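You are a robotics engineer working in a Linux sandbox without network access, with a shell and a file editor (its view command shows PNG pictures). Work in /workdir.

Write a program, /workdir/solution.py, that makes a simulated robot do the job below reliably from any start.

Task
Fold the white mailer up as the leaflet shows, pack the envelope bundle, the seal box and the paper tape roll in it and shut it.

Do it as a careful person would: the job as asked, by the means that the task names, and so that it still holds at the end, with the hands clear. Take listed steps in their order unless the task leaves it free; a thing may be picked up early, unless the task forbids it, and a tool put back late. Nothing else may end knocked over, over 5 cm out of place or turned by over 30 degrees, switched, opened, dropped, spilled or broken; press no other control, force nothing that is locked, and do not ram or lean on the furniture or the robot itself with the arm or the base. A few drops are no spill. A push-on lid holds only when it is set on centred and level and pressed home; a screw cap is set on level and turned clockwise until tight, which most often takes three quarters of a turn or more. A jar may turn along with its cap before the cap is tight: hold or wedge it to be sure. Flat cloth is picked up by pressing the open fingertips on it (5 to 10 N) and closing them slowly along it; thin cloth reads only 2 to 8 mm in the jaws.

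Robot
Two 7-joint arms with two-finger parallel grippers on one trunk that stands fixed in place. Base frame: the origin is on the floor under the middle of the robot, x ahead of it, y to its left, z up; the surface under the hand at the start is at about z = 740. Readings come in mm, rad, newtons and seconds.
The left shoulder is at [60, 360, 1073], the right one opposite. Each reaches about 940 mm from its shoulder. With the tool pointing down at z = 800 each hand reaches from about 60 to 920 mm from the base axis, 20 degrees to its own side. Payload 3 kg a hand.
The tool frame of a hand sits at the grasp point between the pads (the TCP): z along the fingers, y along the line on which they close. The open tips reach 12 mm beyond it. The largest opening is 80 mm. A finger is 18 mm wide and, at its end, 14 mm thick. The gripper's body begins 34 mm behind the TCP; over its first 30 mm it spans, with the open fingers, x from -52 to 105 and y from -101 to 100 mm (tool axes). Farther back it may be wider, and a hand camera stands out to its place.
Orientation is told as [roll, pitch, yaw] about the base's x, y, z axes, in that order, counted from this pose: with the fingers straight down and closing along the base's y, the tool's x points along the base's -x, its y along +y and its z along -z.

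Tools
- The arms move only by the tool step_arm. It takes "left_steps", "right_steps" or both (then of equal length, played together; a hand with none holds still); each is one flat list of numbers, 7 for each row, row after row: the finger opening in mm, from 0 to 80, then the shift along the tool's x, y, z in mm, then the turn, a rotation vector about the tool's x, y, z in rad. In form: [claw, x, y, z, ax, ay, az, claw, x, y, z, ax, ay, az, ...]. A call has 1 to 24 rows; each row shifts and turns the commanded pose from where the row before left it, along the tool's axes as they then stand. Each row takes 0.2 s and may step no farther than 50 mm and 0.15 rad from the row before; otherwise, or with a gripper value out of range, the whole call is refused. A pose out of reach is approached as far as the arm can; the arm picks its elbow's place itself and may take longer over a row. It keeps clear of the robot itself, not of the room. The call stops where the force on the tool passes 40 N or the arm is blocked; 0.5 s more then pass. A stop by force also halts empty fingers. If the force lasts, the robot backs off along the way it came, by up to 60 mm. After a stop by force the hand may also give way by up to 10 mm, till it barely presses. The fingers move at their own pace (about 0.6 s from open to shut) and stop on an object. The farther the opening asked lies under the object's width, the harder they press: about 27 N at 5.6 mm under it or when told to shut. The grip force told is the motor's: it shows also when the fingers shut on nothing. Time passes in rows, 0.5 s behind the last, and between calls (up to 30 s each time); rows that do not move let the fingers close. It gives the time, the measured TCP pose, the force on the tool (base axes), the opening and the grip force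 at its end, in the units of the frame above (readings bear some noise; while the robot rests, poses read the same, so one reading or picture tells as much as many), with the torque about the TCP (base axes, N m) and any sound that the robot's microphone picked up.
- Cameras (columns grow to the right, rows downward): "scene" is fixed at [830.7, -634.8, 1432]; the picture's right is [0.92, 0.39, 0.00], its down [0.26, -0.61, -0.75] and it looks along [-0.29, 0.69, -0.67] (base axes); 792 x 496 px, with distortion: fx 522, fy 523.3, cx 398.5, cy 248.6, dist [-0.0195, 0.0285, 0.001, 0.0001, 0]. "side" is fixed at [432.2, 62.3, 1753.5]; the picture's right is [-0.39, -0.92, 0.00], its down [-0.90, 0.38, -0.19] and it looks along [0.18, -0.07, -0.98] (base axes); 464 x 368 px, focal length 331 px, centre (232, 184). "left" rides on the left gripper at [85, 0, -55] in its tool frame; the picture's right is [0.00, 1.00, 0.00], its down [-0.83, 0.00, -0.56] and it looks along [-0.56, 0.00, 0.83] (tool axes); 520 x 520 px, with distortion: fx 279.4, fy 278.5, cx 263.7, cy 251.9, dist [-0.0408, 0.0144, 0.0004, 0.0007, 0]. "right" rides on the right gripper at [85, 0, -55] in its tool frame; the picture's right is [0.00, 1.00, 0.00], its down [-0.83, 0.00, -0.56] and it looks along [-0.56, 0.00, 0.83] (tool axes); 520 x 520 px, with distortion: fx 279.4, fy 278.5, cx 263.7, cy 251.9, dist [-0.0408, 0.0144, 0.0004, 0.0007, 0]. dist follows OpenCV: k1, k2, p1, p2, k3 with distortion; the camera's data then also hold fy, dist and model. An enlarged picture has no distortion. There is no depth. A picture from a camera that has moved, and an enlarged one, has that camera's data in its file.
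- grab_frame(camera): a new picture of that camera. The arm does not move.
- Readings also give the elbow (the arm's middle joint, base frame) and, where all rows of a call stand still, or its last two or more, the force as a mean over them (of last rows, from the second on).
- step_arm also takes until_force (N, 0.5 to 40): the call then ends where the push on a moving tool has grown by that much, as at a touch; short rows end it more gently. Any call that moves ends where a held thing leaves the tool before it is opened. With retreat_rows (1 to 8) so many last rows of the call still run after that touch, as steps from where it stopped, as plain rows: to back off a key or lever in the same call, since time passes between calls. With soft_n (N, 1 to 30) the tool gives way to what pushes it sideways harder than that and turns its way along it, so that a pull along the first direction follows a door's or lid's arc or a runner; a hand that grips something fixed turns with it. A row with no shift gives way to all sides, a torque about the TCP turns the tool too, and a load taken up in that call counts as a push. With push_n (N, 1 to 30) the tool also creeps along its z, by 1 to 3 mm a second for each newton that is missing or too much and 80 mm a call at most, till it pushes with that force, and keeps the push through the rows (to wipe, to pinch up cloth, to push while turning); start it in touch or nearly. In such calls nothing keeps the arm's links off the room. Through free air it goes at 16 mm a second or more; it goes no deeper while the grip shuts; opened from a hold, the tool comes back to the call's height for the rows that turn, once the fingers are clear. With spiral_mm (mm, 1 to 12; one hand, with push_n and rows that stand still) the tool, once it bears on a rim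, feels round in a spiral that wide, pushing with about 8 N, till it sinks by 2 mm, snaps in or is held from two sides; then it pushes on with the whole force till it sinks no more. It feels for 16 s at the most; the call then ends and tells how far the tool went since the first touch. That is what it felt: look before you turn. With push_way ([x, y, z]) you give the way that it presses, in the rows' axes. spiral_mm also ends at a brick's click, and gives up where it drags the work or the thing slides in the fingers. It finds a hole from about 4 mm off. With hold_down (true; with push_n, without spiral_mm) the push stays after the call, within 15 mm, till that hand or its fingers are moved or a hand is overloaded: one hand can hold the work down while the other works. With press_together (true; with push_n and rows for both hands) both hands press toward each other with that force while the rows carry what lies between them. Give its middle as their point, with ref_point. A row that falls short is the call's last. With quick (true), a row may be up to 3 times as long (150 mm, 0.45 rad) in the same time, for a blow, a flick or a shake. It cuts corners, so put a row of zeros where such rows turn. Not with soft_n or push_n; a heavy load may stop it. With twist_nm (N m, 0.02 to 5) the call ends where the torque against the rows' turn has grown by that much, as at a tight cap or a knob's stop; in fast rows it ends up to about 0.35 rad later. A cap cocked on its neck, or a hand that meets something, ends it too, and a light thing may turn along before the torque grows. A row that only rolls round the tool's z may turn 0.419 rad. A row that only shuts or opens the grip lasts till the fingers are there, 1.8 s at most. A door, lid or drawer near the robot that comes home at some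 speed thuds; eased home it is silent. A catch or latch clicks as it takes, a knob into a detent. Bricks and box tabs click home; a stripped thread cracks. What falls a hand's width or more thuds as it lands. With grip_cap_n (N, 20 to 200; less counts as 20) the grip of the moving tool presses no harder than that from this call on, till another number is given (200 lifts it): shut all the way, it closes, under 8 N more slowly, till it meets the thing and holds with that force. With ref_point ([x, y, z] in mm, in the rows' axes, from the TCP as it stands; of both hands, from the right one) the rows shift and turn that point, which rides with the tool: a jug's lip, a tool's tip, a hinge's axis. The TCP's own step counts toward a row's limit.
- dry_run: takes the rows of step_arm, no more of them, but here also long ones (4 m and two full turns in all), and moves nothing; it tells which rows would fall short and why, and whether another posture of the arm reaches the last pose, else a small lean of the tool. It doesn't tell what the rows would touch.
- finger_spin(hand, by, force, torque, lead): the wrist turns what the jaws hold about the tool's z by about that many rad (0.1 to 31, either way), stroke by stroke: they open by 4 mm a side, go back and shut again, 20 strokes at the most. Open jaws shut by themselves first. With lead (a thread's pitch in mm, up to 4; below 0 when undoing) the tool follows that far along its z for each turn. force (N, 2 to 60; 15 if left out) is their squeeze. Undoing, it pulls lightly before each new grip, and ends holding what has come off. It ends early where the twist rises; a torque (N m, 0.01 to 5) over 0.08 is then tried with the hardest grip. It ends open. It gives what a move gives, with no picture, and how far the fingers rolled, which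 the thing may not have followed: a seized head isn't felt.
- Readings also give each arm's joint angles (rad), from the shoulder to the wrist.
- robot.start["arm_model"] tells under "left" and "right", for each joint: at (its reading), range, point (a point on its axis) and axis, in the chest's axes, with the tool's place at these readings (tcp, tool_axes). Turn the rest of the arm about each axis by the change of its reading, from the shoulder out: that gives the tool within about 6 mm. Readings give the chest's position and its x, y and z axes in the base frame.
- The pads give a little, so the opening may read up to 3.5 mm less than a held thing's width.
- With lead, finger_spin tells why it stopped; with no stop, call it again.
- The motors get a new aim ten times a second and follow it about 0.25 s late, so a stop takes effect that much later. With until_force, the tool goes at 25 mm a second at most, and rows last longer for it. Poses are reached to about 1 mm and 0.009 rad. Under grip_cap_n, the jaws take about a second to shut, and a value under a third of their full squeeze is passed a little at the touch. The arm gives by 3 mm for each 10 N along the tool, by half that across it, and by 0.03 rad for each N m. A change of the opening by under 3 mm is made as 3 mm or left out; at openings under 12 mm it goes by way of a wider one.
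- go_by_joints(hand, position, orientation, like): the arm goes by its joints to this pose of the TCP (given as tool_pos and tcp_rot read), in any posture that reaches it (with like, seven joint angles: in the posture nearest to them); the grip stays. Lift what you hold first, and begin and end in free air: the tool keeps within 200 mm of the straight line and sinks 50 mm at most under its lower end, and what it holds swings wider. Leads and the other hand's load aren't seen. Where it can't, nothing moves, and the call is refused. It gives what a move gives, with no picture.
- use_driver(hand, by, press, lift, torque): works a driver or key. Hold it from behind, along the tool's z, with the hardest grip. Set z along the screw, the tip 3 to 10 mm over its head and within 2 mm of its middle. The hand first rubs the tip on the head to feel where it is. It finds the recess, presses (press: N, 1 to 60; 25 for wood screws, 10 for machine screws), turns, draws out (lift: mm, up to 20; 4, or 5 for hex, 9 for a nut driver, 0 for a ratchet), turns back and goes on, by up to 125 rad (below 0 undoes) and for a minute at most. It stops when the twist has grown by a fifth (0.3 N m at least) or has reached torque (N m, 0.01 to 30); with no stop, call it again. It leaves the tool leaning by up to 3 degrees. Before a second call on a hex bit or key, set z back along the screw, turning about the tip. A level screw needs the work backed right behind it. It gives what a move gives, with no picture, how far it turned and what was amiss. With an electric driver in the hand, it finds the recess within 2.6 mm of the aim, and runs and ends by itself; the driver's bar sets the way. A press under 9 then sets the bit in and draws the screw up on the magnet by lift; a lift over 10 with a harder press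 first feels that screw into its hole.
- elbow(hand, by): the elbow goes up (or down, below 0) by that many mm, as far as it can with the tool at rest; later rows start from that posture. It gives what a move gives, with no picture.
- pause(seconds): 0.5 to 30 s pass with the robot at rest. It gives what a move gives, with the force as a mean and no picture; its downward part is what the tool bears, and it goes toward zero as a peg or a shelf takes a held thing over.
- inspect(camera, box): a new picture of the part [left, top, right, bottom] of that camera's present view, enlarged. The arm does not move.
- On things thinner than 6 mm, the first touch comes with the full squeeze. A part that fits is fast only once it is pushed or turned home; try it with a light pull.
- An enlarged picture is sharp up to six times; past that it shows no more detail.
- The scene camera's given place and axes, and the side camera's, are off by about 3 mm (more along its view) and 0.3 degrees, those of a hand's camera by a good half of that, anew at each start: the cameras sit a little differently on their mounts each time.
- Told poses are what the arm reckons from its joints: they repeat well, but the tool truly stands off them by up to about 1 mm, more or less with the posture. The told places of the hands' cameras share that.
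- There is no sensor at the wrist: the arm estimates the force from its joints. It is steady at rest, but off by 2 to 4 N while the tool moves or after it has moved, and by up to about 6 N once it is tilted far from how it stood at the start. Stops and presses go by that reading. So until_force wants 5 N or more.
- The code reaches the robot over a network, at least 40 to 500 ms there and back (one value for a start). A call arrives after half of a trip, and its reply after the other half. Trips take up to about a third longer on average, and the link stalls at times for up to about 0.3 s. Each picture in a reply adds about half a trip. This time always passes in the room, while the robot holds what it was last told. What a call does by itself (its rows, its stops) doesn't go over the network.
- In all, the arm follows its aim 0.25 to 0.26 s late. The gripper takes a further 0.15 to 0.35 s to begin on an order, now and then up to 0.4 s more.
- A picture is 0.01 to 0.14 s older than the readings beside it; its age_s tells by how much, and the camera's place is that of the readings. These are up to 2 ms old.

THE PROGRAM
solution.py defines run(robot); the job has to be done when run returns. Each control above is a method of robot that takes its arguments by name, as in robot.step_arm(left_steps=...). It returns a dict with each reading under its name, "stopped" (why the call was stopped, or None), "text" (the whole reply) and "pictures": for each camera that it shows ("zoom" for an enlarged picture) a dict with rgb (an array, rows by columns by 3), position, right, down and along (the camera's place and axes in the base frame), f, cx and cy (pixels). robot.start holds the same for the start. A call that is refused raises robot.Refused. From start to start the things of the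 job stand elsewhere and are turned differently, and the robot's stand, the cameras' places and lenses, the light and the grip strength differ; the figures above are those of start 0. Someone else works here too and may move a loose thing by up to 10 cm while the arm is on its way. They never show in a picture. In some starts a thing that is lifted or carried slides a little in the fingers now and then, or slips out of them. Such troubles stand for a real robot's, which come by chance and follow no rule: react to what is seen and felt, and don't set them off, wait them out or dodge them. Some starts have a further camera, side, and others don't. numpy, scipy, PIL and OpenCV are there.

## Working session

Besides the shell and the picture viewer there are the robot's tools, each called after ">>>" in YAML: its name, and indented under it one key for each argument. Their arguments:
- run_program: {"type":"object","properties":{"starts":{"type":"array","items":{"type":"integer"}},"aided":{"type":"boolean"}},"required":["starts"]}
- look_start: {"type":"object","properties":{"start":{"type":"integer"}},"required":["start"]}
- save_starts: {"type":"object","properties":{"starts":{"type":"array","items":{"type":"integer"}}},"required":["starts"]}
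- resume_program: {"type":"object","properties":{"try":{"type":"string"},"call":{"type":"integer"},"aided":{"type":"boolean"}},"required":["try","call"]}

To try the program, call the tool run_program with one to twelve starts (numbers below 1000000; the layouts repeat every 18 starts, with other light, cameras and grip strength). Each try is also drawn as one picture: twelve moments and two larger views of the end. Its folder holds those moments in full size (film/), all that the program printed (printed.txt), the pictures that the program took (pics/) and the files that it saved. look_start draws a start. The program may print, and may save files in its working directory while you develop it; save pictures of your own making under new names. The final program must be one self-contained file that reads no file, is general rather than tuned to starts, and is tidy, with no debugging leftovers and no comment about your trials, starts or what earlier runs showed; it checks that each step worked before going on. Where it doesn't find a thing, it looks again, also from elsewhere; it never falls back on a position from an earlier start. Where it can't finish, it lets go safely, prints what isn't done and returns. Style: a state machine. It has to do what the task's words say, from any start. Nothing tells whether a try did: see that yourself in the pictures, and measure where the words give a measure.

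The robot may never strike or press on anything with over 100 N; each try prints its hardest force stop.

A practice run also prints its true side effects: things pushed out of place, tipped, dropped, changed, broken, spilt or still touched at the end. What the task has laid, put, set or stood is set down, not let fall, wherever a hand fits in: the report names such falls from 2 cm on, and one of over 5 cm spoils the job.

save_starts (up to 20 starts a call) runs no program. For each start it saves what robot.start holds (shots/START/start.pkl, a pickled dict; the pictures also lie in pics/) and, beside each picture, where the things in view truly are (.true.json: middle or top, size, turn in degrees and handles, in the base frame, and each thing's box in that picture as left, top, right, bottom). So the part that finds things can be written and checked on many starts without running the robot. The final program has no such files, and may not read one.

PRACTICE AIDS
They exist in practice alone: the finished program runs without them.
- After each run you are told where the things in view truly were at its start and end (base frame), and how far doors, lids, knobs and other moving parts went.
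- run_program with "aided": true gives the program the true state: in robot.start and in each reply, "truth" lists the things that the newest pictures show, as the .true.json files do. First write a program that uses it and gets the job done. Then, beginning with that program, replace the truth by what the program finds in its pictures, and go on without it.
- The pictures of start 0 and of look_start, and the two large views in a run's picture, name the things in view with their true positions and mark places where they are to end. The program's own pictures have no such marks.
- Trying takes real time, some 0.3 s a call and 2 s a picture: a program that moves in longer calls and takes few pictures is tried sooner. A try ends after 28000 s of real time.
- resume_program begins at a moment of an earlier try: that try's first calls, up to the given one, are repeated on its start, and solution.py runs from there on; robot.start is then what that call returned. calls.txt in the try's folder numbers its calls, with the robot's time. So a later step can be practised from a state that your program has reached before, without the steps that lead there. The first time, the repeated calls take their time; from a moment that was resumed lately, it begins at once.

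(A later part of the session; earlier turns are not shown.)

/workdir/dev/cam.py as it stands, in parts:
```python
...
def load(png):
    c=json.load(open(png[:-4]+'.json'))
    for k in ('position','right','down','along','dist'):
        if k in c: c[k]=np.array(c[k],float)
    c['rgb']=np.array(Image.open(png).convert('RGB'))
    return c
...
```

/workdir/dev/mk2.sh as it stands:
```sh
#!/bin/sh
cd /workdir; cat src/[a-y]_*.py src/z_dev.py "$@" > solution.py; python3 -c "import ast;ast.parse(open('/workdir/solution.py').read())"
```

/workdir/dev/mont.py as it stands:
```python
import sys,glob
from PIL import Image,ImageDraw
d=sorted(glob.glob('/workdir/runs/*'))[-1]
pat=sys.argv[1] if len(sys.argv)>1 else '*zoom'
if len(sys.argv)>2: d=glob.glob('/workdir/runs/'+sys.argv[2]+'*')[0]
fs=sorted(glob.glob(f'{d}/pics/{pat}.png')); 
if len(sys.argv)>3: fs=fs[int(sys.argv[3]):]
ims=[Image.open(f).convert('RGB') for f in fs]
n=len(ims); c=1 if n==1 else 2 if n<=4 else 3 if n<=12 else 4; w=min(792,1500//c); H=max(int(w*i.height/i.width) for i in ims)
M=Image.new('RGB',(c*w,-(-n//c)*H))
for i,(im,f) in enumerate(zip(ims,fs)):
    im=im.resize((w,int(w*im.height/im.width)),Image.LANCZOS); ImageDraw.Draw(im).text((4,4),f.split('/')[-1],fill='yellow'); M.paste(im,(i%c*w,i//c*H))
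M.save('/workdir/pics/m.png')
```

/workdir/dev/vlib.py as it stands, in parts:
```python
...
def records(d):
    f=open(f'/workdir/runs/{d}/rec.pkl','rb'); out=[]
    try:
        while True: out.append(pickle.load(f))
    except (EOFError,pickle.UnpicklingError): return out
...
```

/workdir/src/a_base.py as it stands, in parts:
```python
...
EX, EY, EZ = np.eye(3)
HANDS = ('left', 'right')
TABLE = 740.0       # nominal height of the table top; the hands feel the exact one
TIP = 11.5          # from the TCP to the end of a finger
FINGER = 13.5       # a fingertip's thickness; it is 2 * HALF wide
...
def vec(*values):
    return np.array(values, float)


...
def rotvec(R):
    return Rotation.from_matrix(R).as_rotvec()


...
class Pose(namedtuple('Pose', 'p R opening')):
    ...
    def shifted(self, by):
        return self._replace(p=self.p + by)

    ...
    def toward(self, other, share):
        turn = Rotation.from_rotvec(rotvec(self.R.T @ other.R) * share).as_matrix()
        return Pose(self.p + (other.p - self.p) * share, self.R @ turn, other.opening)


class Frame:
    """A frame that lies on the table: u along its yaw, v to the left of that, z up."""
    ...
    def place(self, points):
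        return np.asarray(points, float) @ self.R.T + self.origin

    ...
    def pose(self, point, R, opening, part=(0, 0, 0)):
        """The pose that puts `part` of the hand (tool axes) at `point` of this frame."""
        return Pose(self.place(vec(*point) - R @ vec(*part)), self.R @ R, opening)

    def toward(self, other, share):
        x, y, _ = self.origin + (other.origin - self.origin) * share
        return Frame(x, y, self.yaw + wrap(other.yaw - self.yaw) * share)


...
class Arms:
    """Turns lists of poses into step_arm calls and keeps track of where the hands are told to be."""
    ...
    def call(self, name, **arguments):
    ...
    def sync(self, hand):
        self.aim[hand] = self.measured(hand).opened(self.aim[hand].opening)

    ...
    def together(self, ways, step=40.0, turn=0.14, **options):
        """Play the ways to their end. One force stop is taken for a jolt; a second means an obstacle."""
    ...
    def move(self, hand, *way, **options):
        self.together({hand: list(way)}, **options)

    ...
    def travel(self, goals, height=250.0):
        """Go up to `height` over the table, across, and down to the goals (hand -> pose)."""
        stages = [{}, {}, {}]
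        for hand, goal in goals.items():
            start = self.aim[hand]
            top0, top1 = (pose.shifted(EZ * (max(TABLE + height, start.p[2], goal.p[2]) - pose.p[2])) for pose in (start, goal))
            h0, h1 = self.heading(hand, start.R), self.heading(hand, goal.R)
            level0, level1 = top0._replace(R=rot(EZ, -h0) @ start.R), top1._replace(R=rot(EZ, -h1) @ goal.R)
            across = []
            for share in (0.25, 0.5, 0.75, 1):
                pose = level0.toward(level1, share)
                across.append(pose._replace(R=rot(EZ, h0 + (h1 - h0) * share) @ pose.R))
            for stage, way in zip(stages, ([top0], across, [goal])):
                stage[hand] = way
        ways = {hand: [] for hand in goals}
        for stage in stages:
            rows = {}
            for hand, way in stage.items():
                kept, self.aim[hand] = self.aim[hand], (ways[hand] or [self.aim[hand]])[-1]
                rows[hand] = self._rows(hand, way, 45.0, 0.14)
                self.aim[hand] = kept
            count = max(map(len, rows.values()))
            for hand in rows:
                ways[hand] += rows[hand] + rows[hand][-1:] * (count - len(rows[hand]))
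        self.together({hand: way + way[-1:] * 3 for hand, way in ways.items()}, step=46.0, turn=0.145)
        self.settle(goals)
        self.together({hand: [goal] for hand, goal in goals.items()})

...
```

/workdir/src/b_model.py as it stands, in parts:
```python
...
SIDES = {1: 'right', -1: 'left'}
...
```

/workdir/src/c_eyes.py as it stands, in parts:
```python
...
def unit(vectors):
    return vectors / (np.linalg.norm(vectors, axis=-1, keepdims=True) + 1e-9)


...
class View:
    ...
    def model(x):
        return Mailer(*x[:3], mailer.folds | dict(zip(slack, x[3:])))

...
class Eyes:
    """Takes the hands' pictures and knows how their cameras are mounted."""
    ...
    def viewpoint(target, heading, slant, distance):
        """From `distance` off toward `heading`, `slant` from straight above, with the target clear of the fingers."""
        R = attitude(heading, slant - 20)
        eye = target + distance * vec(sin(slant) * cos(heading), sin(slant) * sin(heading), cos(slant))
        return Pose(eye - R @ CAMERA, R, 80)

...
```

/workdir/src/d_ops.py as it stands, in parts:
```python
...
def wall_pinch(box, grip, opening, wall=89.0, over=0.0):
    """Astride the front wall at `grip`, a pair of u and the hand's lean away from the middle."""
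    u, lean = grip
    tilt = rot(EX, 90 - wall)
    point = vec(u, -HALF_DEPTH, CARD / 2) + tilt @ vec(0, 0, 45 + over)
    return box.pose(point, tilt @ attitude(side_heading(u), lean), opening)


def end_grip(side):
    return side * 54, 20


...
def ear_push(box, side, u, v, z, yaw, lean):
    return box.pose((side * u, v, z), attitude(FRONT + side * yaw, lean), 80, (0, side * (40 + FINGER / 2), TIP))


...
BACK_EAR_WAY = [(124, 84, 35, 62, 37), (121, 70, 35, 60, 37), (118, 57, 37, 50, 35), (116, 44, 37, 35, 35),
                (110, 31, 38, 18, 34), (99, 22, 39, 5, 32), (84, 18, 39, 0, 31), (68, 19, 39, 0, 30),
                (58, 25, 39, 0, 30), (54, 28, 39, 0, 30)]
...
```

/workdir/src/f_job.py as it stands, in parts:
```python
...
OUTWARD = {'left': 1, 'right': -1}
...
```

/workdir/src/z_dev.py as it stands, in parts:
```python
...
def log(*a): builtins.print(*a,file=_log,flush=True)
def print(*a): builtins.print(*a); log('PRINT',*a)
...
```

```bash
cd /workdir && grep -v '^\[' runs/047_start1/log.txt | cut -c1-200 | head -50; grep -B3 -A3 'paper tape roll \[' runs/047_start1/log.txt | cut -c1-200 | head -20; grep -B6 -m1 'out of reach' runs/047_start1/log.txt | cut -c1-300; cat > dev/j.py <<'EOF'
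exec(open('/workdir/dev/vlib.py').read())
last=None
for kind,n,k in records(sys.argv[1]):
    if kind=='joints':
        a=k['at'].split(':')[0]
        line=f"{n} {a:12s} "+' | '.join(f"{vec(*k[h][0]).round(1)} e{vec(*k[h][1]).round().astype(int)[:]}" for h in HANDS)
        if a!=last and last: print(prev)
        last,prev=a,line
print(prev)
EOF
python3 dev/j.py 047_start1 | head -60
```

```text
STATE survey @0 side=1 held=None t=0
  SPOT brown r=480 base=0 (array([527.8, 137.9]), 49) ([528.0, 138.0, 748.0], 48.0, 0)
  SPOT red r=480 base=0 (array([697. , 149.7]), 172) ([698.0, 150.0, 748.0], -8.0, 0)
  SPOT blue r=480 base=0 (array([ 697. , -406.3]), 0) ([697.0, -407.0, 748.0], 1.0, 0)
  SURVEY d=(-0.2,0.0,0.1)  flat (643.0, -97.0, 180.0) up (560.0, -120.0, -90.0) {'left': (1, -1), 'right': (-1, 1)} {'brown': (584.0, 204.0, 0.0), 'blue': (728.0, -414.0, 0.0)}
STATE park @8 side=1 held=None t=10
  SPOT brown r=30 base=0 (array([526.3, 139.1]), 49) ([528.0, 138.0, 748.0], 48.0, 0)
   ~ envelope bundle [528. 139. 776.  48.   0.]
   ~ envelope bundle [585. 204. 776.  59.   0.]
   ~ envelope bundle [586. 203. 749.  59.   0.]
STATE survey @22 side=1 held=None t=42
  SPOT brown r=480 base=0 (array([585.6, 202.7]), 59) ([586.0, 203.0, 748.0], 59.0, 0)
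  SPOT red r=480 base=0 (array([697.2, 149.4]), 173) ([698.0, 150.0, 748.0], -8.0, 0)
  SPOT blue r=480 base=0 (array([ 696.9, -406.3]), 0) ([697.0, -407.0, 748.0], 1.0, 0)
  SURVEY d=(-0.0,-0.1,0.1)  flat (643.0, -77.0, 180.0) up (560.0, -100.0, -90.0) {'left': (1, -1), 'right': (-1, 1)} {'blue': (698.0, -426.0, 0.0)}
STATE park @30 side=1 held=None t=52
  SPOT blue r=30 base=0 (array([ 695.5, -406.3]), 0) ([697.0, -407.0, 748.0], 1.0, 0)
   ~ paper tape roll [ 696. -406.  776.    1.    0.]
   ~ paper tape roll [ 699. -426.  776.    1.    0.]
   ~ paper tape roll [ 699. -426.  749.    1.    0.]
STATE survey @44 side=1 held=None t=84
  SPOT brown r=480 base=0 (array([584.8, 202.8]), 60) ([586.0, 203.0, 748.0], 59.0, 0)
  SPOT red r=480 base=0 (array([696.9, 150.2]), 172) ([698.0, 150.0, 748.0], -8.0, 0)
  SPOT blue r=480 base=0 (array([ 699.6, -425.6]), 0) ([699.0, -426.0, 748.0], 1.0, 0)
  SURVEY d=(0.2,0.2,0.2)  flat (643.0, -77.0, 180.0) up (560.0, -100.0, -90.0) {'left': (1, -1), 'right': (-1, 1)} {}
STATE align @52 side=1 held=None t=96
  CONFIRM share=0.93 d=(0.2,0.2,0.2) 
  TRACK [] share=0.90 0.1s d=(-0.9,0.0,0.7) 
STATE align @72 side=1 held=None t=136
STATE start_lid @72 side=1 held=None t=136
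  CONFIRM share=0.85 d=(0.0,0.0,0.0) 
  TRACK ['bw', 'l'] share=0.89 2.9s d=(-0.7,0.6,0.7) rr=3/0
STATE start_lid @89 side=1 held=None t=160
STATE start_front @89 side=1 held=None t=160
  CONFIRM share=0.89 d=(0.0,0.0,0.0) 
  TRACK ['fw'] share=0.89 0.7s d=(-0.3,0.8,-0.3) 
STATE start_front @106 side=1 held=None t=187
  CONFIRM share=0.91 d=(0.0,0.0,0.0) 
  TRACK ['fw'] share=0.88 0.7s d=(0.1,0.1,-0.1) 
STATE start_front @123 side=1 held=None t=213
STATE raise_back @123 side=1 held=None t=213
  CONFIRM share=0.81 d=(0.0,0.0,0.0) 
  TRACK ['bw', 'l', 'rbe', 'lbe'] share=0.85 5.0s d=(-0.1,-0.0,0.2) 
STATE raise_back @147 side=1 held=None t=274
STATE raise_front @147 side=1 held=None t=274
  CONFIRM share=0.81 d=(0.0,0.0,0.0) 
  TRACK ['fw', 'rfe', 'lfe'] share=0.82 2.0s d=(-0.2,1.0,-0.2) 
STATE raise_front @168 side=1 held=None t=327
STATE turn @168 side=1 held=None t=327
PRINT While turning the mailer: a place is out of reach.
[36] 73s pick:1138 R[ 695 -407  780]F[ 0  0 -2]o72 | ([687.0, -92.0], 114.0, 0)   
[37] 74s pick:1139 R[ 695 -407  760]F[ 0  0 -1]o72 | ([687.0, -92.0], 114.0, 0)   
[38] 76s pick:1142 R[ 695 -407  760]F[ 0  0 -1]o45 | ([687.0, -92.0], 114.0, 0)   
   ~ paper tape roll [ 696. -406.  776.    1.    0.]
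[39] 77s pick:1143 R[ 695 -406  788]F[ 0  0 -2]o45 | ([687.0, -92.0], 114.0, 0)   
   ~ paper tape roll [ 699. -426.  776.    1.    0.]
[40] 80s put_down:1157 R[ 698 -426  788]F[0 2 0]o45 | ([687.0, -92.0], 114.0, 0)   
[41] 80s put_down:1157 R[ 698 -427  789]F[ 0  2 -1]o45 | ([687.0, -92.0], 114.0, 0)   
   ~ paper tape roll [ 699. -426.  749.    1.    0.]
[42] 82s put_down:1159 R[ 697 -427  761]F[1 1 0]o45 | ([687.0, -92.0], 114.0, 0)   
[43] 84s put_down:1160 R[ 697 -427  761]F[1 1 0]o66 | ([687.0, -92.0], 114.0, 0)   
[44] 84s put_down:1161 R[ 697 -427  810]F[0 0 0]o66 | ([687.0, -92.0], 114.0, 0)   
STATE raise_front @168 side=1 held=None t=327
STATE turn @168 side=1 held=None t=327
[169] 333s stand_aside:1444 R[ 450 -410 1030]F[ 1  1 -1]o80 | ([647.0, -80.0], 180.0, 0) fw=85 l=10 rbe=-19  
[170] 334s stand_aside:1444 R[ 451 -410 1030]F[ 0  1 -1]o80 | ([647.0, -80.0], 180.0, 0) fw=85 l=10 rbe=-19  
[171] 338s pinch_front:944 L[ 686    4 1157]F[ 0 -1 -2]o50 | ([647.0, -80.0], 180.0, 0) fw=85 l=10 rbe=-19  
[172] 340s pinch_front:944 L[ 687    5 1116]F[ 0  0 -1]o50 | ([647.0, -80.0], 180.0, 0) bw=91 fw=85 l=10  
PRINT While turning the mailer: a place is out of reach.
2 overviews    [ 0.3 -0.4  0.1  2.4  0.   1.2  0.4] e[   2  374 1394] | [ 0.2 -0.5  0.1  2.5  0.   1.2  0.2] e[ -24 -368 1389]
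6 survey       [ 0.5  0.5  0.1  1.4 -0.3  1.4 -0.9] e[ 255  249 1311] | [ 0.3  0.2  0.   1.9 -0.3  1.2 -1.2] e[ 200 -323 1366]
10 stand_aside  [ 0.5  0.5  0.1  1.4 -0.3  1.4 -0.9] e[ 255  250 1311] | [ 0.  -0.4 -0.2  2.6 -0.1  0.9 -0.6] e[   4 -374 1394]
12 hover        [ 0.3  0.4  0.1  2.4  0.   0.2 -0.3] e[ 234  291 1340] | [ 0.  -0.4 -0.2  2.6 -0.1  0.9 -0.6] e[   5 -374 1395]
17 pick         [ 0.3  0.4  0.1  2.4  0.   0.2 -0.3] e[ 252  284 1326] | [ 0.  -0.4 -0.2  2.6 -0.1  0.9 -0.6] e[   5 -374 1395]
22 put_down     [ 0.3  0.4  0.   2.3  0.1  0.3 -0.3] e[ 256  303 1328] | [ 0.  -0.4 -0.2  2.6 -0.1  0.9 -0.6] e[   5 -374 1395]
24 overviews    [ 0.2 -0.3  0.   2.3  0.   1.2  0.2] e[  37  364 1399] | [ 0.  -0.4  0.1  2.3  0.   1.2  0. ] e[  27 -356 1398]
28 survey       [ 0.4  0.5  0.2  1.4 -0.3  1.4 -0.9] e[ 257  253 1310] | [ 0.1  0.2  0.1  1.9 -0.3  1.2 -1.2] e[ 202 -329 1366]
32 stand_aside  [ 0.3 -0.4  0.   2.6  0.   0.9 -0.2] e[  22  366 1397] | [ 0.1  0.2  0.1  1.9 -0.3  1.2 -1.2] e[ 202 -329 1365]
34 hover        [ 0.3 -0.4  0.   2.6  0.   0.9 -0.2] e[  23  366 1397] | [-0.1  0.6  0.   2.   0.2  0.5 -0.8] e[ 307 -379 1286]
39 pick         [ 0.3 -0.4  0.   2.6  0.   0.9 -0.2] e[  23  366 1397] | [-0.1  0.7 -0.   1.9  0.2  0.4 -0.8] e[ 319 -378 1272]
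44 put_down     [ 0.3 -0.4  0.   2.6  0.   0.9 -0.2] e[  23  366 1397] | [-0.1  0.6 -0.   1.9  0.2  0.5 -0.8] e[ 309 -386 1282]
46 overviews    [ 0.3 -0.5  0.3  2.4  0.1  1.2  0.5] e[ -20  358 1390] | [ 0.1 -0.6  0.2  2.5  0.1  1.2  0.3] e[ -52 -356 1380]
50 survey       [ 0.4  0.5  0.3  1.4 -0.4  1.4 -0.9] e[ 263  259 1308] | [ 0.2  0.2  0.1  1.9 -0.3  1.2 -1.2] e[ 202 -328 1365]
54 slide        [ 0.4  0.9  0.1  1.6 -0.1  0.7  0.5] e[ 331  251 1219] | [ 0.2  0.7 -0.   1.9  0.   0.6  0.2] e[ 322 -315 1263]
62 feel_table   [ 0.4  0.9  0.1  1.6 -0.1  0.7  0.5] e[ 336  248 1207] | [ 0.2  0.7 -0.   1.9  0.   0.5  0.1] e[ 330 -313 1251]
68 slide        [ 0.6  0.5  0.1  2.1 -0.1  0.5  0.8] e[ 247  221 1301] | [ 0.3  1.  -0.   1.2  0.   0.9  0.3] e[ 359 -271 1169]
70 look         [ 0.4  0.2  0.2  1.9  0.2  0.8 -0.7] e[ 190  288 1364] | [ 0.  -0.1  0.1  2.2  0.3  0.9 -1.4] e[ 122 -356 1394]
77 come_to      [ 0.5  1.   0.2  1.4 -0.2  0.8 -0.9] e[ 322  194 1174] | [-0.   0.6  0.   2.1 -0.   0.5 -1.5] e[ 305 -368 1289]
78 start_lid    [ 0.5  1.   0.2  1.3 -0.2  0.8 -0.9] e[ 324  193 1170] | [-0.   0.6  0.   2.1 -0.   0.5 -1.5] e[ 305 -368 1289]
81 feel_table   [ 0.5  1.   0.2  1.3 -0.2  0.8 -0.9] e[ 324  193 1170] | [-0.   0.6  0.   2.1 -0.   0.4 -1.5] e[ 315 -369 1277]
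84 start_flap   [ 0.5  1.   0.2  1.3 -0.2  0.8 -0.9] e[ 324  193 1169] | [-0.1  0.6  0.   2.1 -0.1  0.4 -1.5] e[ 313 -373 1279]
85 start_lid    [ 0.5  1.   0.2  1.4 -0.2  0.8 -0.9] e[ 319  197 1189] | [-0.1  0.6  0.   2.1 -0.1  0.4 -1.5] e[ 313 -373 1279]
87 look         [ 0.3  0.2  0.2  1.9  0.2  0.8 -0.7] e[ 191  291 1364] | [-0.1 -0.1  0.1  2.2  0.3  0.9 -1.4] e[ 121 -354 1394]
94 come_to      [ 0.4  0.7  0.1  1.9 -0.2  0.6 -1. ] e[ 304  254 1262] | [ 0.2  0.8  0.2  1.9  0.1  0.4 -1.3] e[ 327 -292 1249]
95 start_front  [ 0.4  0.7  0.1  1.9 -0.2  0.6 -1. ] e[ 304  254 1262] | [ 0.2  0.8  0.2  1.9  0.1  0.4 -1.3] e[ 329 -291 1246]
98 feel_table   [ 0.4  0.7  0.1  1.9 -0.2  0.5 -1. ] e[ 312  250 1250] | [ 0.2  0.8  0.2  1.9  0.1  0.4 -1.3] e[ 329 -291 1245]
101 start_flap   [ 0.4  0.7  0.1  1.9 -0.2  0.6 -1. ] e[ 313  252 1249] | [ 0.2  0.8  0.2  1.9  0.1  0.4 -1.3] e[ 329 -291 1245]
102 start_front  [ 0.4  0.7  0.1  1.9 -0.2  0.6 -1. ] e[ 313  252 1249] | [ 0.2  0.7  0.2  1.9  0.1  0.5 -1.3] e[ 317 -295 1264]
104 look         [ 0.3  0.2  0.3  1.9  0.2  0.8 -0.7] e[ 192  292 1364] | [-0.1 -0.1  0.1  2.2  0.3  0.9 -1.4] e[ 120 -355 1394]
111 come_to      [ 0.4  0.7  0.1  1.9 -0.2  0.6 -1. ] e[ 305  255 1262] | [ 0.2  0.8  0.2  1.9  0.1  0.5 -1.4] e[ 328 -294 1248]
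112 start_front  [ 0.4  0.7  0.1  1.9 -0.2  0.6 -1. ] e[ 305  255 1262] | [ 0.2  0.8  0.2  1.9  0.1  0.4 -1.3] e[ 330 -293 1245]
115 feel_table   [ 0.4  0.7  0.1  1.9 -0.2  0.6 -1. ] e[ 312  251 1249] | [ 0.2  0.8  0.2  1.9  0.1  0.4 -1.3] e[ 330 -292 1245]
118 start_flap   [ 0.4  0.7  0.1  1.9 -0.2  0.5 -0.9] e[ 313  253 1250] | [ 0.2  0.8  0.2  1.9  0.1  0.5 -1.3] e[ 330 -293 1244]
119 start_front  [ 0.4  0.7  0.1  1.9 -0.2  0.5 -0.9] e[ 313  253 1250] | [ 0.2  0.7  0.2  1.9  0.1  0.5 -1.3] e[ 318 -296 1263]
121 look         [ 0.3  0.2  0.3  1.9  0.1  0.8 -0.7] e[ 194  292 1363] | [-0.1 -0.1  0.1  2.2  0.3  0.9 -1.4] e[ 122 -355 1394]
128 come_to      [ 0.8  0.7  0.   2.  -0.8  0.3  1.6] e[ 243  176 1271] | [-0.1  0.6  0.1  2.2 -0.1  0.4 -1.5] e[ 296 -376 1299]
131 feel_table   [ 0.8  0.7  0.   2.  -0.8  0.3  1.6] e[ 244  176 1271] | [-0.1  0.6  0.   2.2 -0.1  0.4 -1.5] e[ 307 -373 1287]
142 raise_back   [ 0.8  0.6  0.   2.1 -0.8  0.3  1.5] e[ 236  188 1288] | [-0.2  0.5  0.2  2.2  0.5  0.6 -1.9] e[ 277 -376 1317]
145 look         [ 0.4  0.  -0.   1.9  0.2  1.1 -0.9] e[ 138  325 1388] | [-0.1 -0.1  0.3  2.   0.3  1.1 -1.1] e[ 107 -339 1396]
153 come_to      [ 0.5  0.7  0.   1.9 -0.   0.6 -1.1] e[ 293  233 1264] | [-0.2  0.7  0.7  2.3 -1.6  0.5  1.9] e[ 308 -351 1285]
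156 feel_table   [ 0.5  0.7  0.   1.9 -0.   0.5 -1.1] e[ 301  229 1251] | [-0.2  0.6  0.7  2.3 -1.6  0.5  1.9] e[ 308 -351 1285]
163 raise_front  [ 0.4  0.7  0.2  1.9  0.1  0.5 -1.2] e[ 299  248 1265] | [-0.2  0.6  0.7  2.4 -1.5  0.5  1.8] e[ 289 -352 1306]
166 look         [ 0.3  0.   0.2  1.9  0.2  1.  -0.8] e[ 146  319 1385] | [-0.1 -0.1  0.2  2.   0.3  1.1 -1.2] e[ 105 -344 1396]
170 stand_aside  [ 0.3  0.   0.2  1.9  0.2  1.  -0.8] e[ 146  319 1385] | [-0.3 -0.4  0.2  2.6  0.1  0.9 -0.7] e[  10 -331 1394]
172 pinch_front  [ 0.2  0.7  0.3  0.9  0.2  1.6 -2.4] e[ 318  272 1253] | [-0.3 -0.4  0.2  2.6  0.1  0.9 -0.7] e[  10 -331 1394]
174 look         [ 0.3  0.   0.2  1.8  0.2  1.  -0.8] e[ 147  319 1385] | [-0.  -0.1  0.2  2.   0.3  1.1 -1.2] e[ 104 -345 1396]
178 stand_aside  [ 0.3  0.   0.2  1.8  0.2  1.  -0.8] e[ 147  319 1385] | [-0.3 -0.4  0.2  2.6  0.1  0.9 -0.7] e[  10 -328 1394]
180 pinch_front  [ 0.2  0.8  0.4  0.9  0.1  1.6 -2.4] e[ 320  275 1251] | [-0.3 -0.4  0.2  2.6  0.1  0.9 -0.7] e[  10 -328 1394]
182 look         [ 0.2  0.   0.3  1.8  0.2  1.1 -0.8] e[ 148  319 1385] | [-0.  -0.1  0.2  2.   0.3  1.1 -1.2] e[ 104 -345 1396]
186 stand_aside  [ 0.2  0.   0.3  1.8  0.2  1.1 -0.8] e[ 149  319 1385] | [-0.3 -0.4  0.2  2.6  0.1  0.9 -0.7] e[   9 -331 1394]
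188 pinch_front  [ 0.2  0.8  0.5  0.9  0.1  1.6 -2.4] e[ 323  281 1250] | [-0.3 -0.4  0.2  2.6  0.1  0.9 -0.7] e[  10 -327 1394]
190 look         [ 0.1  0.1  0.4  1.8  0.2  1.1 -0.8] e[ 149  320 1385] | [-0.  -0.1  0.2  2.   0.3  1.1 -1.2] e[ 104 -345 1396]
194 stand_aside  [ 0.1  0.1  0.4  1.8  0.2  1.1 -0.8] e[ 149  321 1385] | [-0.3 -0.4  0.2  2.6  0.1  0.9 -0.7] e[  10 -331 1394]
196 pinch_front  [ 0.2  0.8  0.5  0.9  0.1  1.6 -2.4] e[ 323  280 1249] | [-0.3 -0.4  0.2  2.6  0.1  0.9 -0.7] e[  10 -331 1395]
198 look         [ 0.1  0.   0.4  1.8  0.2  1.1 -0.8] e[ 149  320 1385] | [-0.  -0.1  0.2  2.   0.3  1.1 -1.2] e[ 104 -345 1396]
```

```bash
cd /workdir && sed -n '/STATE start_front @89/,/STATE raise_back/p' runs/047_start1/log.txt | cut -c1-170 | grep -v 'feel\|look\|come_to'; python3 - <<'EOF'
p='/workdir/src/a_base.py'; s=open(p).read()
s=s.replace("""            top0, top1 = (pose.shifted(EZ * (max(TABLE + height, start.p[2], goal.p[2]) - pose.p[2])) for pose in (start, goal))
""","""            level = np.clip(max(start.p[2], goal.p[2]), TABLE + height, TABLE + max(height, OVER_ALL))
            top0, top1 = (pose.shifted(EZ * max(0, level - pose.p[2])) for pose in (start, goal))
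""").replace("level0, level1 =","plain0, plain1 =").replace("level0.toward(level1","plain0.toward(plain1")
s=s.replace("TIP = 11.5 ","OVER_ALL = 260.0    # at this height a hand clears the standing lid\nTIP = 11.5 ")
open(p,'w').write(s)
EOF
cat > dev/e33.py <<'EOF'
def run(robot):
    A=Arms(robot)
    for h in HANDS: log(h,robot.start[h+'_joint angles'],robot.start[h+'_elbow'],robot.start[h+'_tool_pos'],robot.start[h+'_tcp_rot'])
    A.call('grab_frame',camera='scene'); A.call('grab_frame',camera='side')
EOF
dev/mk2.sh dev/e33.py
```

```text
STATE start_front @89 side=1 held=None t=160
  CONFIRM share=0.89 d=(0.0,0.0,0.0) 
[95] 171s start_front:892 R[ 645 -102  756]F[-8 -1 22]o80 | ([645.0, -78.0], 179.0, 0) l=5  
[99] 176s start_flap:868 L[611  45 752]F[-2  9  2]o5 | ([646.0, -78.0], 179.0, 0) l=5  
[100] 179s start_flap:869 L[610  24 793]F[-2  0 -2]o6 | ([646.0, -79.0], 180.0, 0) fw=4 l=5  
[101] 181s start_flap:870 L[611  61 755]F[ 0 -1  0]o6 | ([646.0, -79.0], 180.0, 0) fw=4 l=5  
[102] 182s start_front:894 R[ 644 -104  782]F[ 0  1 -2]o80 | ([646.0, -79.0], 180.0, 0) fw=4 l=5  
  TRACK ['fw'] share=0.89 0.7s d=(-0.3,0.8,-0.3) 
STATE start_front @106 side=1 held=None t=187
  CONFIRM share=0.91 d=(0.0,0.0,0.0) 
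[112] 196s start_front:892 R[ 647 -105  756]F[-8 -2 22]o80 | ([647.0, -79.0], 180.0, 0) fw=4 l=5  
[116] 202s start_flap:868 L[611  44 752]F[-1 13  0]o6 | ([647.0, -79.0], 180.0, 0) fw=2 l=5  
[117] 205s start_flap:869 L[611  26 795]F[-1  9  2]o6 | ([647.0, -79.0], 180.0, 0) fw=46 l=5  
[118] 207s start_flap:870 L[610  58 756]F[ 0 -2  0]o6 | ([648.0, -79.0], 180.0, 0) fw=18 l=5  
[119] 208s start_front:894 R[ 645 -105  784]F[ 0  1 -2]o80 | ([647.0, -79.0], 180.0, 0) fw=18 l=5  
  TRACK ['fw'] share=0.88 0.7s d=(0.1,0.1,-0.1) 
STATE start_front @123 side=1 held=None t=213
STATE raise_back @123 side=1 held=None t=213
```

>>> resume_program:
  try: "046_start0"
  call: 229
  aided: true

```text
start 0: the program ran to its end; ended at 504 s after 2 calls; force stops 2, the hardest at 40 N; side effects: post box front is still touched; post box left back ear is still touched; picture: runs/048_start0/film.png
truly, at the start (base frame, mm): white mailer middle [577.0, 17.0, 742.0], turned -116.0 degrees; envelope bundle middle [601.0, 285.0, 748.0], turned -61.0 degrees; white mailer inside top [580.0, 15.0, 743.0], turned -116.0 degrees; seal box middle [458.0, 253.0, 748.0], turned 26.0 degrees; paper tape roll middle [612.0, -287.0, 748.0], turned 27.0 degrees; white mailer right inner wall middle [497.0, -149.0, 742.0], turned to -0.0 degrees (shut 90.0, open 0.0); white mailer right wall top middle [512.0, -118.0, 742.0], turned to -0.0 degrees (shut 90.0, open 0.0); white mailer right outer wall middle [527.0, -87.0, 742.0], turned to -0.0 degrees (shut 90.0, open 0.0); white mailer left inner wall middle [657.0, 182.0, 741.0], turned to -0.0 degrees (shut 90.0, open 0.0); white mailer right back ear middle [606.0, -111.0, 741.0], turned to 0.0 degrees (shut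 90.0, open 0.0); white mailer left wall top middle [642.0, 152.0, 741.0], turned to -0.0 degrees (shut 90.0, open 0.0); white mailer right front ear middle [459.0, -40.0, 742.0], turned to 0.0 degrees (shut 90.0, open 0.0); white mailer left front ear middle [548.0, 145.0, 742.0], turned to -0.0 degrees (shut 90.0, open 0.0); white mailer right lid wing middle [683.0, -140.0, 741.0], turned to 0.0 degrees (shut 90.0, open 0.0); gusset envelope left flap middle [599.0, -381.0, 741.0], turned to -0.0 degrees (shut 90.0, open 0.0); white mailer left outer wall middle [627.0, 120.0, 742.0], turned to -0.0 degrees (shut 90.0, open 0.0)
truly, at the end (base frame, mm): white mailer middle [562.0, 39.0, 742.0], turned -91.0 degrees; envelope bundle middle [722.0, 301.0, 748.0], turned -119.0 degrees; white mailer inside top [566.0, 39.0, 743.0], turned -91.0 degrees; seal box middle [458.0, 253.0, 748.0], turned 26.0 degrees; paper tape roll middle [612.0, -287.0, 748.0], turned 27.0 degrees; white mailer left outer wall middle [564.0, 154.0, 742.0], turned to 0.2 degrees (shut 90.0, open 0.0); white mailer front wall middle [510.0, 40.0, 773.0], turned to 88.9 degrees (shut 90.0, open 0.0); white mailer left wall top middle [564.0, 189.0, 742.0], turned to -0.0 degrees (shut 90.0, open 0.0); white mailer left front ear middle [534.0, 120.0, 772.0], turned to 88.7 degrees (shut 90.0, open 0.0); white mailer left back ear middle [596.0, 106.0, 772.0], turned to 123.1 degrees (shut 90.0, open 0.0); white mailer right wall top middle [561.0, -41.0, 805.0], turned to 84.7 degrees (shut 90.0, open 0.0); white mailer right outer wall middle [561.0, -44.0, 773.0], turned to 89.6 degrees (shut 90.0, open 0.0); white mailer left lid wing middle [610.0, 134.0, 854.0], turned to 0.0 degrees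 (shut 90.0, open 0.0); white mailer left inner wall middle [565.0, 223.0, 742.0], turned to -0.0 degrees (shut 90.0, open 0.0); white mailer back wall middle [614.0, 39.0, 773.0], turned to 89.1 degrees (shut 90.0, open 0.0); white mailer right lid wing middle [608.0, -57.0, 854.0], turned to -0.8 degrees (shut 90.0, open 0.0)
truly, parts that move: white mailer right inner wall turns from 90 (shut) to 0 (open) degrees: -0 at the start, -1.5 to 110.3 on the way, 94.7 at the end; white mailer right wall top turns from 90 (shut) to 0 (open) degrees: -0 at the start, -0.4 to 84.8 on the way, 84.7 at the end; white mailer right outer wall turns from 90 (shut) to 0 (open) degrees: -0 at the start, -1.3 to 90 on the way, 89.6 at the end; white mailer left inner wall turns from 90 (shut) to 0 (open) degrees: -0 at the start, -0 to -0 on the way, -0 at the end; white mailer right back ear turns from 90 (shut) to 0 (open) degrees: 0 at the start, -39 to 149.1 on the way, 89.4 at the end; white mailer left wall top turns from 90 (shut) to 0 (open) degrees: -0 at the start, -0 to 0.1 on the way, -0 at the end; white mailer right front ear turns from 90 (shut) to 0 (open) degrees: 0 at the start, -12.7 to 153.8 on the way, 89.4 at the end; white mailer left front ear turns from 90 (shut) to 0 (open) degrees: -0 at the start, -12.7 to 154.9 on the way, 88.7 at the end
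```

```bash
cd /workdir && cat runs/048_start0/log.txt | cut -c1-200; python3 dev/mont.py '*' 048; python3 -c "
import pickle
for s in range(0,18,1):
    d=pickle.load(open(f'/workdir/shots/{s}/start.pkl','rb')); print(s,d['chest position'],d['arm_model']['left']['point'][0],d['chest axes'][0])" | head -6
```

```text
left [0.913, 0.702, -0.415, 1.93, 2.787, -0.133, -2.147] [246.0, 173.0, 1265.9] [575.0, 157.2, 789.2] [0.0, -0.525, 0.007]
right [0.658, 0.534, 0.026, 2.19, 0.956, 0.3, -1.789] [242.1, -217.1, 1303.1] [509.3, -15.3, 786.5] [-0.021, -0.351, 1.567]
0 [0.1, 0.0, 1073.0] [60.0, 360.0, 0.0] [1.0, 0.0, 0.0]
1 [-0.0, -0.0, 1073.1] [60.0, 360.0, 0.0] [1.0, 0.0004, 0.0]
2 [0.1, 0.1, 1073.0] [60.0, 360.0, 0.0] [1.0, 0.0004, 0.0]
3 [-0.0, -0.2, 1073.0] [60.0, 360.0, 0.0] [1.0, 0.0, 0.0]
4 [0.1, -0.0, 1072.9] [60.0, 360.0, 0.0] [1.0, 0.0, 0.0]
5 [-0.0, 0.0, 1073.0] [60.0, 360.0, 0.0] [1.0, 0.0004, 0.0]
```

View /workdir/pics/m.png

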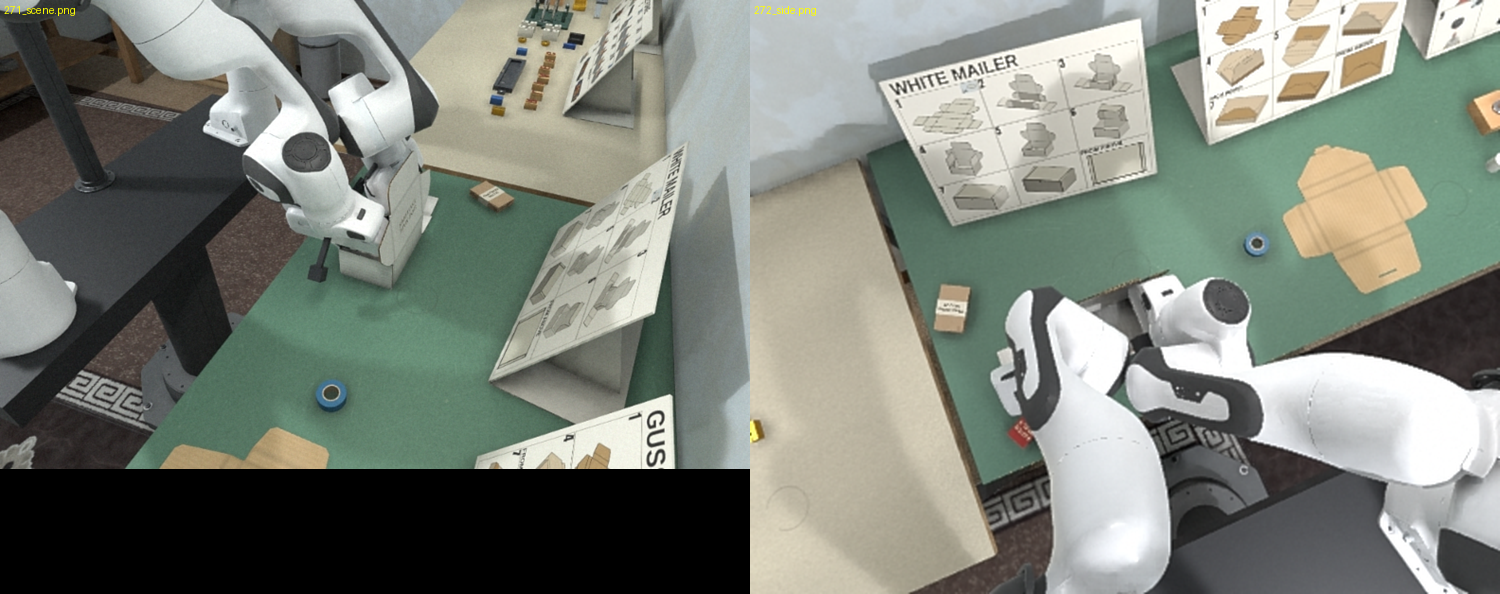

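```bash
cd /workdir && cat > dev/kin.py <<'EOF'
def fk(model,q):
    R,t=np.eye(3),np.zeros(3); pts,axs=[],[]
    for a,p,q0,qq in zip(model['axis'],model['point'],model['at'],q):
        a,p=vec(*a),vec(*p); a/=np.linalg.norm(a); pts.append(R@p+t); axs.append(R@a)
        T=Rotation.from_rotvec(a*(qq-q0)).as_matrix(); t=t+R@(p-T@p); R=R@T
    return R@vec(*model['tcp'])+t+vec(0,0,1073),R@np.array(model['tool_axes']).T,np.array(pts)+vec(0,0,1073),np.array(axs)
def swivel(hand,pts):
    S,E,W=pts[0],pts[3],pts[4]; n=unit(W-S); up=unit(EZ-n*n[2]); out=np.cross(up,n)*(1 if hand=='left' else -1)
    return np.degrees(np.arctan2((E-S)@out,(E-S)@up))
def ik(model,hand,pose,q,sw):
    def f(q):
        p,R,pts,_=fk(model,q); return np.concatenate([p-pose.p,200*rotvec(R.T@pose.R),[3*(swivel(hand,pts)-sw)]])
    lo,hi=np.array(model['range']).T
    r=least_squares(f,np.clip(q,lo+.01,hi-.01),bounds=(lo,hi)); return r.x,r.cost
EOF
cat > dev/e34.py <<'EOF'
def run(robot):
    A=Arms(robot); M=robot.start['arm_model']; B=Frame(560,40,-90); up=EZ*90
    def st(tag):
        log(tag,round(A.reply['time_s']),*[f"{h} q={vec(*A.reply[h+'_joint angles']).round(2).tolist()} sw={swivel(h,fk(M[h],A.reply[h+'_joint angles'])[2]):.0f}" for h in HANDS])
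    VERB[0]=False; st('start')
    view={h:Eyes.viewpoint(B.place((0,0,80)),180-OUTWARD[h]*70,36,420) for h in HANDS}
    A.travel(view); st('look')
    for h in HANDS:
        q,c=ik(M[h],h,view[h],vec(-.5,.5,.8,2,0,1,0),30); log(q.round(2).tolist(),c)
        r=A.call('go_by_joints',hand=h,position=A.reply[h+'_tool_pos'],orientation=A.reply[h+'_tcp_rot'],like=q.tolist()); A.sync(h); st('joints'); log(r['text'][:300])
    A.together({h:[A.aim[h]]*20 for h in HANDS}); st('still')
    for i in range(2):
      for side in (-1,1):
        K,F=SIDES[side],SIDES[-side]
        A.travel({F:wall_pinch(B,end_grip(-side),50).shifted(up)}); st('pinch')
        A.travel({K:ear_push(B,side,*BACK_EAR_WAY[0]).shifted(up)}); st('ear0')
        try: A.move(K,*[ear_push(B,side,*p).shifted(up) for p in BACK_EAR_WAY],step=9)
        except Trouble as e: log(e)
        st('ear1')
        A.travel(view); st('look')
    A.call('grab_frame',camera='scene')
EOF
dev/mk2.sh dev/kin.py dev/e34.py
```

```text
(no output)
```

>>> run_program:
  starts: [0]
  aided: true

```text
start 0: the program ran to its end; ended at 98 s after 34 calls; force stops 0; side effects: none; picture: runs/049_start0/film.png
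truly, at the start (base frame, mm): white mailer middle [577.0, 17.0, 742.0], turned -116.0 degrees; envelope bundle middle [601.0, 285.0, 748.0], turned -61.0 degrees; white mailer inside top [580.0, 15.0, 743.0], turned -116.0 degrees; seal box middle [458.0, 253.0, 748.0], turned 26.0 degrees; paper tape roll middle [612.0, -287.0, 748.0], turned 27.0 degrees; white mailer right inner wall middle [497.0, -149.0, 742.0], turned to -0.0 degrees (shut 90.0, open 0.0); white mailer right wall top middle [512.0, -118.0, 742.0], turned to -0.0 degrees (shut 90.0, open 0.0); white mailer right outer wall middle [527.0, -87.0, 742.0], turned to -0.0 degrees (shut 90.0, open 0.0); white mailer left inner wall middle [657.0, 182.0, 741.0], turned to -0.0 degrees (shut 90.0, open 0.0); white mailer right back ear middle [606.0, -111.0, 741.0], turned to 0.0 degrees (shut 90.0, open 0.0); white mailer left wall top middle [642.0, 152.0, 741.0], turned to -0.0 degrees (shut 90.0, open 0.0); white mailer right front ear middle [459.0, -40.0, 742.0], turned to 0.0 degrees (shut 90.0, open 0.0); white mailer left front ear middle [548.0, 145.0, 742.0], turned to -0.0 degrees (shut 90.0, open 0.0); white mailer right lid wing middle [683.0, -140.0, 741.0], turned to 0.0 degrees (shut 90.0, open 0.0); gusset envelope left flap middle [599.0, -381.0, 741.0], turned to -0.0 degrees (shut 90.0, open 0.0); white mailer left outer wall middle [627.0, 120.0, 742.0], turned to -0.0 degrees (shut 90.0, open 0.0)
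truly, at the end (base frame, mm): white mailer middle [577.0, 17.0, 742.0], turned -116.0 degrees; envelope bundle middle [601.0, 285.0, 748.0], turned -61.0 degrees; white mailer inside top [580.0, 15.0, 743.0], turned -116.0 degrees; seal box middle [458.0, 253.0, 748.0], turned 26.0 degrees; paper tape roll middle [612.0, -287.0, 748.0], turned 27.0 degrees; white mailer right wall top middle [512.0, -118.0, 742.0], turned to -0.0 degrees (shut 90.0, open 0.0); white mailer right outer wall middle [527.0, -87.0, 742.0], turned to -0.0 degrees (shut 90.0, open 0.0); white mailer right inner wall middle [497.0, -149.0, 742.0], turned to -0.0 degrees (shut 90.0, open 0.0); white mailer left front ear middle [548.0, 145.0, 742.0], turned to -0.0 degrees (shut 90.0, open 0.0); white mailer right front ear middle [459.0, -40.0, 742.0], turned to 0.0 degrees (shut 90.0, open 0.0); white mailer right back ear middle [606.0, -111.0, 741.0], turned to 0.0 degrees (shut 90.0, open 0.0); white mailer front wall middle [502.0, 53.0, 742.0], turned to 0.0 degrees (shut 90.0, open 0.0); white mailer left outer wall middle [627.0, 120.0, 742.0], turned to -0.0 degrees (shut 90.0, open 0.0); white mailer left wall top middle [642.0, 152.0, 741.0], turned to -0.0 degrees (shut 90.0, open 0.0); white mailer left inner wall middle [657.0, 182.0, 741.0], turned to -0.0 degrees (shut 90.0, open 0.0); white mailer back wall middle [652.0, -19.0, 741.0], turned to 0.0 degrees (shut 90.0, open 0.0)
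truly, parts that move: white mailer right inner wall turns from 90 (shut) to 0 (open) degrees: -0 at the start, -0 to -0 on the way, -0 at the end; white mailer right wall top turns from 90 (shut) to 0 (open) degrees: -0 at the start, -0 to -0 on the way, -0 at the end; white mailer right outer wall turns from 90 (shut) to 0 (open) degrees: -0 at the start, -0 to -0 on the way, -0 at the end; white mailer left inner wall turns from 90 (shut) to 0 (open) degrees: -0 at the start, -0 to -0 on the way, -0 at the end; white mailer right back ear turns from 90 (shut) to 0 (open) degrees: 0 at the start, 0 to 0 on the way, 0 at the end; white mailer left wall top turns from 90 (shut) to 0 (open) degrees: -0 at the start, -0 to -0 on the way, -0 at the end; white mailer right front ear turns from 90 (shut) to 0 (open) degrees: 0 at the start, 0 to 0 on the way, 0 at the end; white mailer left front ear turns from 90 (shut) to 0 (open) degrees: -0 at the start, -0 to -0 on the way, -0 at the end
```

```bash
cd /workdir && dev/L 60 | cut -c1-260
```

```text
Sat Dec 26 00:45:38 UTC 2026
/workdir/runs/049_start0
start 0 left q=[0.08, 0.05, -0.02, 2.15, 0.0, 0.95, 0.05] sw=-0 right q=[0.22, -0.17, 0.1, 2.37, 0.02, 0.94, 0.31] sw=-1
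look 5 left q=[0.32, -0.32, -0.01, 2.32, 0.26, 0.99, -1.03] sw=0 right q=[0.45, -0.23, 0.02, 2.23, 0.24, 0.95, -0.87] sw=-0
[-1.8, 0.56, 2.24, 2.32, -0.29, 1.0, -0.62] 5.318199014730951e-26
joints 10 left q=[-1.74, 0.6, 2.2, 2.31, -0.35, 1.02, -0.57] sw=33 right q=[0.45, -0.23, 0.02, 2.23, 0.24, 0.95, -0.87] sw=-0
time_s: 9.9
left_tool_pos: [508.3, 180.8, 1130.3]
left_tcp_rot: [-0.004, -0.276, -1.217]
left_wrist_force: [0.8, 0.9, -1.1]
left_wrist_torque: [-0.21, -0.13, -0.04]
left_opening: 79.9
left_finger_force: 0.0
left_joint angles: [-1.745, 0.6, 2.196, 2.311, -0.346, 1.018, -0.569]
left_elbow: [101.9, 507
[-1.49, 0.52, 2.09, 2.23, -0.35, 0.97, -0.44] 7.520130062549115e-26
joints 14 left q=[-1.74, 0.6, 2.2, 2.31, -0.35, 1.02, -0.57] sw=33 right q=[-1.44, 0.56, 2.06, 2.22, -0.4, 0.99, -0.41] sw=33
time_s: 14.5
left_tool_pos: [508.6, 180.9, 1130.1]
left_tcp_rot: [-0.004, -0.274, -1.216]
left_wrist_force: [0.6, -0.8, 0.1]
left_wrist_torque: [-0.01, 0.1, 0.05]
left_opening: 79.9
left_finger_force: 0.1
left_joint angles: [-1.745, 0.6, 2.196, 2.311, -0.346, 1.018, -0.569]
left_elbow: [101.9, 507.9
still 19 left q=[-1.74, 0.6, 2.2, 2.31, -0.35, 1.02, -0.57] sw=33 right q=[-1.44, 0.56, 2.06, 2.22, -0.4, 1.0, -0.41] sw=33
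pinch 23 left q=[-1.74, 0.6, 2.2, 2.31, -0.35, 1.02, -0.57] sw=33 right q=[-0.45, 0.6, 1.0, 2.29, -0.55, 0.38, -0.66] sw=29
ear0 28 left q=[-0.77, 0.84, 0.96, 2.12, -0.34, 0.18, -0.86] sw=38 right q=[-0.45, 0.6, 1.0, 2.29, -0.55, 0.38, -0.66] sw=29
ear1 33 left q=[1.32, 0.5, -0.73, 2.36, 0.96, -0.02, -0.24] sw=-19 right q=[-0.45, 0.6, 1.0, 2.29, -0.55, 0.38, -0.66] sw=29
look 38 left q=[2.43, 0.54, -2.27, 2.28, 0.72, 1.19, -1.37] sw=-28 right q=[-1.48, 0.54, 2.08, 2.23, -0.37, 0.98, -0.43] sw=31
pinch 42 left q=[2.63, -0.38, -2.18, 2.45, 0.03, 0.32, -1.21] sw=18 right q=[-1.48, 0.54, 2.08, 2.23, -0.37, 0.97, -0.43] sw=31
ear0 47 left q=[2.63, -0.38, -2.18, 2.45, 0.03, 0.32, -1.21] sw=18 right q=[-0.57, 0.85, 0.89, 2.04, -0.47, 0.15, -0.62] sw=36
ear1 52 left q=[2.63, -0.38, -2.18, 2.45, 0.03, 0.32, -1.21] sw=18 right q=[1.45, 0.59, -0.8, 2.28, 0.62, 0.06, 0.22] sw=-24
look 57 left q=[2.36, 0.58, -2.22, 2.26, 0.75, 1.23, -1.4] sw=-32 right q=[2.48, 0.46, -2.15, 2.2, 0.68, 1.12, -1.18] sw=-26
pinch 61 left q=[2.36, 0.58, -2.22, 2.27, 0.76, 1.23, -1.4] sw=-32 right q=[2.75, -0.55, -2.19, 2.3, -0.4, 0.35, -0.76] sw=25
ear0 66 left q=[2.52, -0.7, -2.28, 2.12, 0.22, 0.18, -1.28] sw=30 right q=[2.75, -0.55, -2.19, 2.3, -0.4, 0.35, -0.76] sw=25
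ear1 73 left q=[2.19, -1.17, -1.73, 2.31, -1.94, 1.11, 1.53] sw=66 right q=[2.75, -0.55, -2.19, 2.3, -0.4, 0.35, -0.76] sw=25
look 78 left q=[1.94, -1.35, -1.08, 2.23, -1.06, 1.52, -0.08] sw=86 right q=[1.59, -0.47, -1.01, 2.23, -0.28, 0.96, -0.49] sw=26
pinch 82 left q=[2.13, -1.4, -1.7, 2.32, -1.44, 1.03, -0.31] sw=79 right q=[1.59, -0.47, -1.01, 2.23, -0.28, 0.96, -0.49] sw=26
ear0 87 left q=[2.13, -1.4, -1.7, 2.32, -1.44, 1.03, -0.32] sw=79 right q=[2.6, -0.82, -2.27, 2.05, -0.32, 0.12, -0.74] sw=34
ear1 92 left q=[2.13, -1.4, -1.7, 2.32, -1.44, 1.03, -0.32] sw=79 right q=[2.62, -0.74, -2.04, 2.16, -1.66, 0.77, 1.7] sw=37
look 98 left q=[1.87, -1.23, -1.1, 2.25, -0.98, 1.42, -0.13] sw=77 right q=[2.01, -1.03, -1.18, 2.18, -0.89, 1.26, -0.07] sw=65
```

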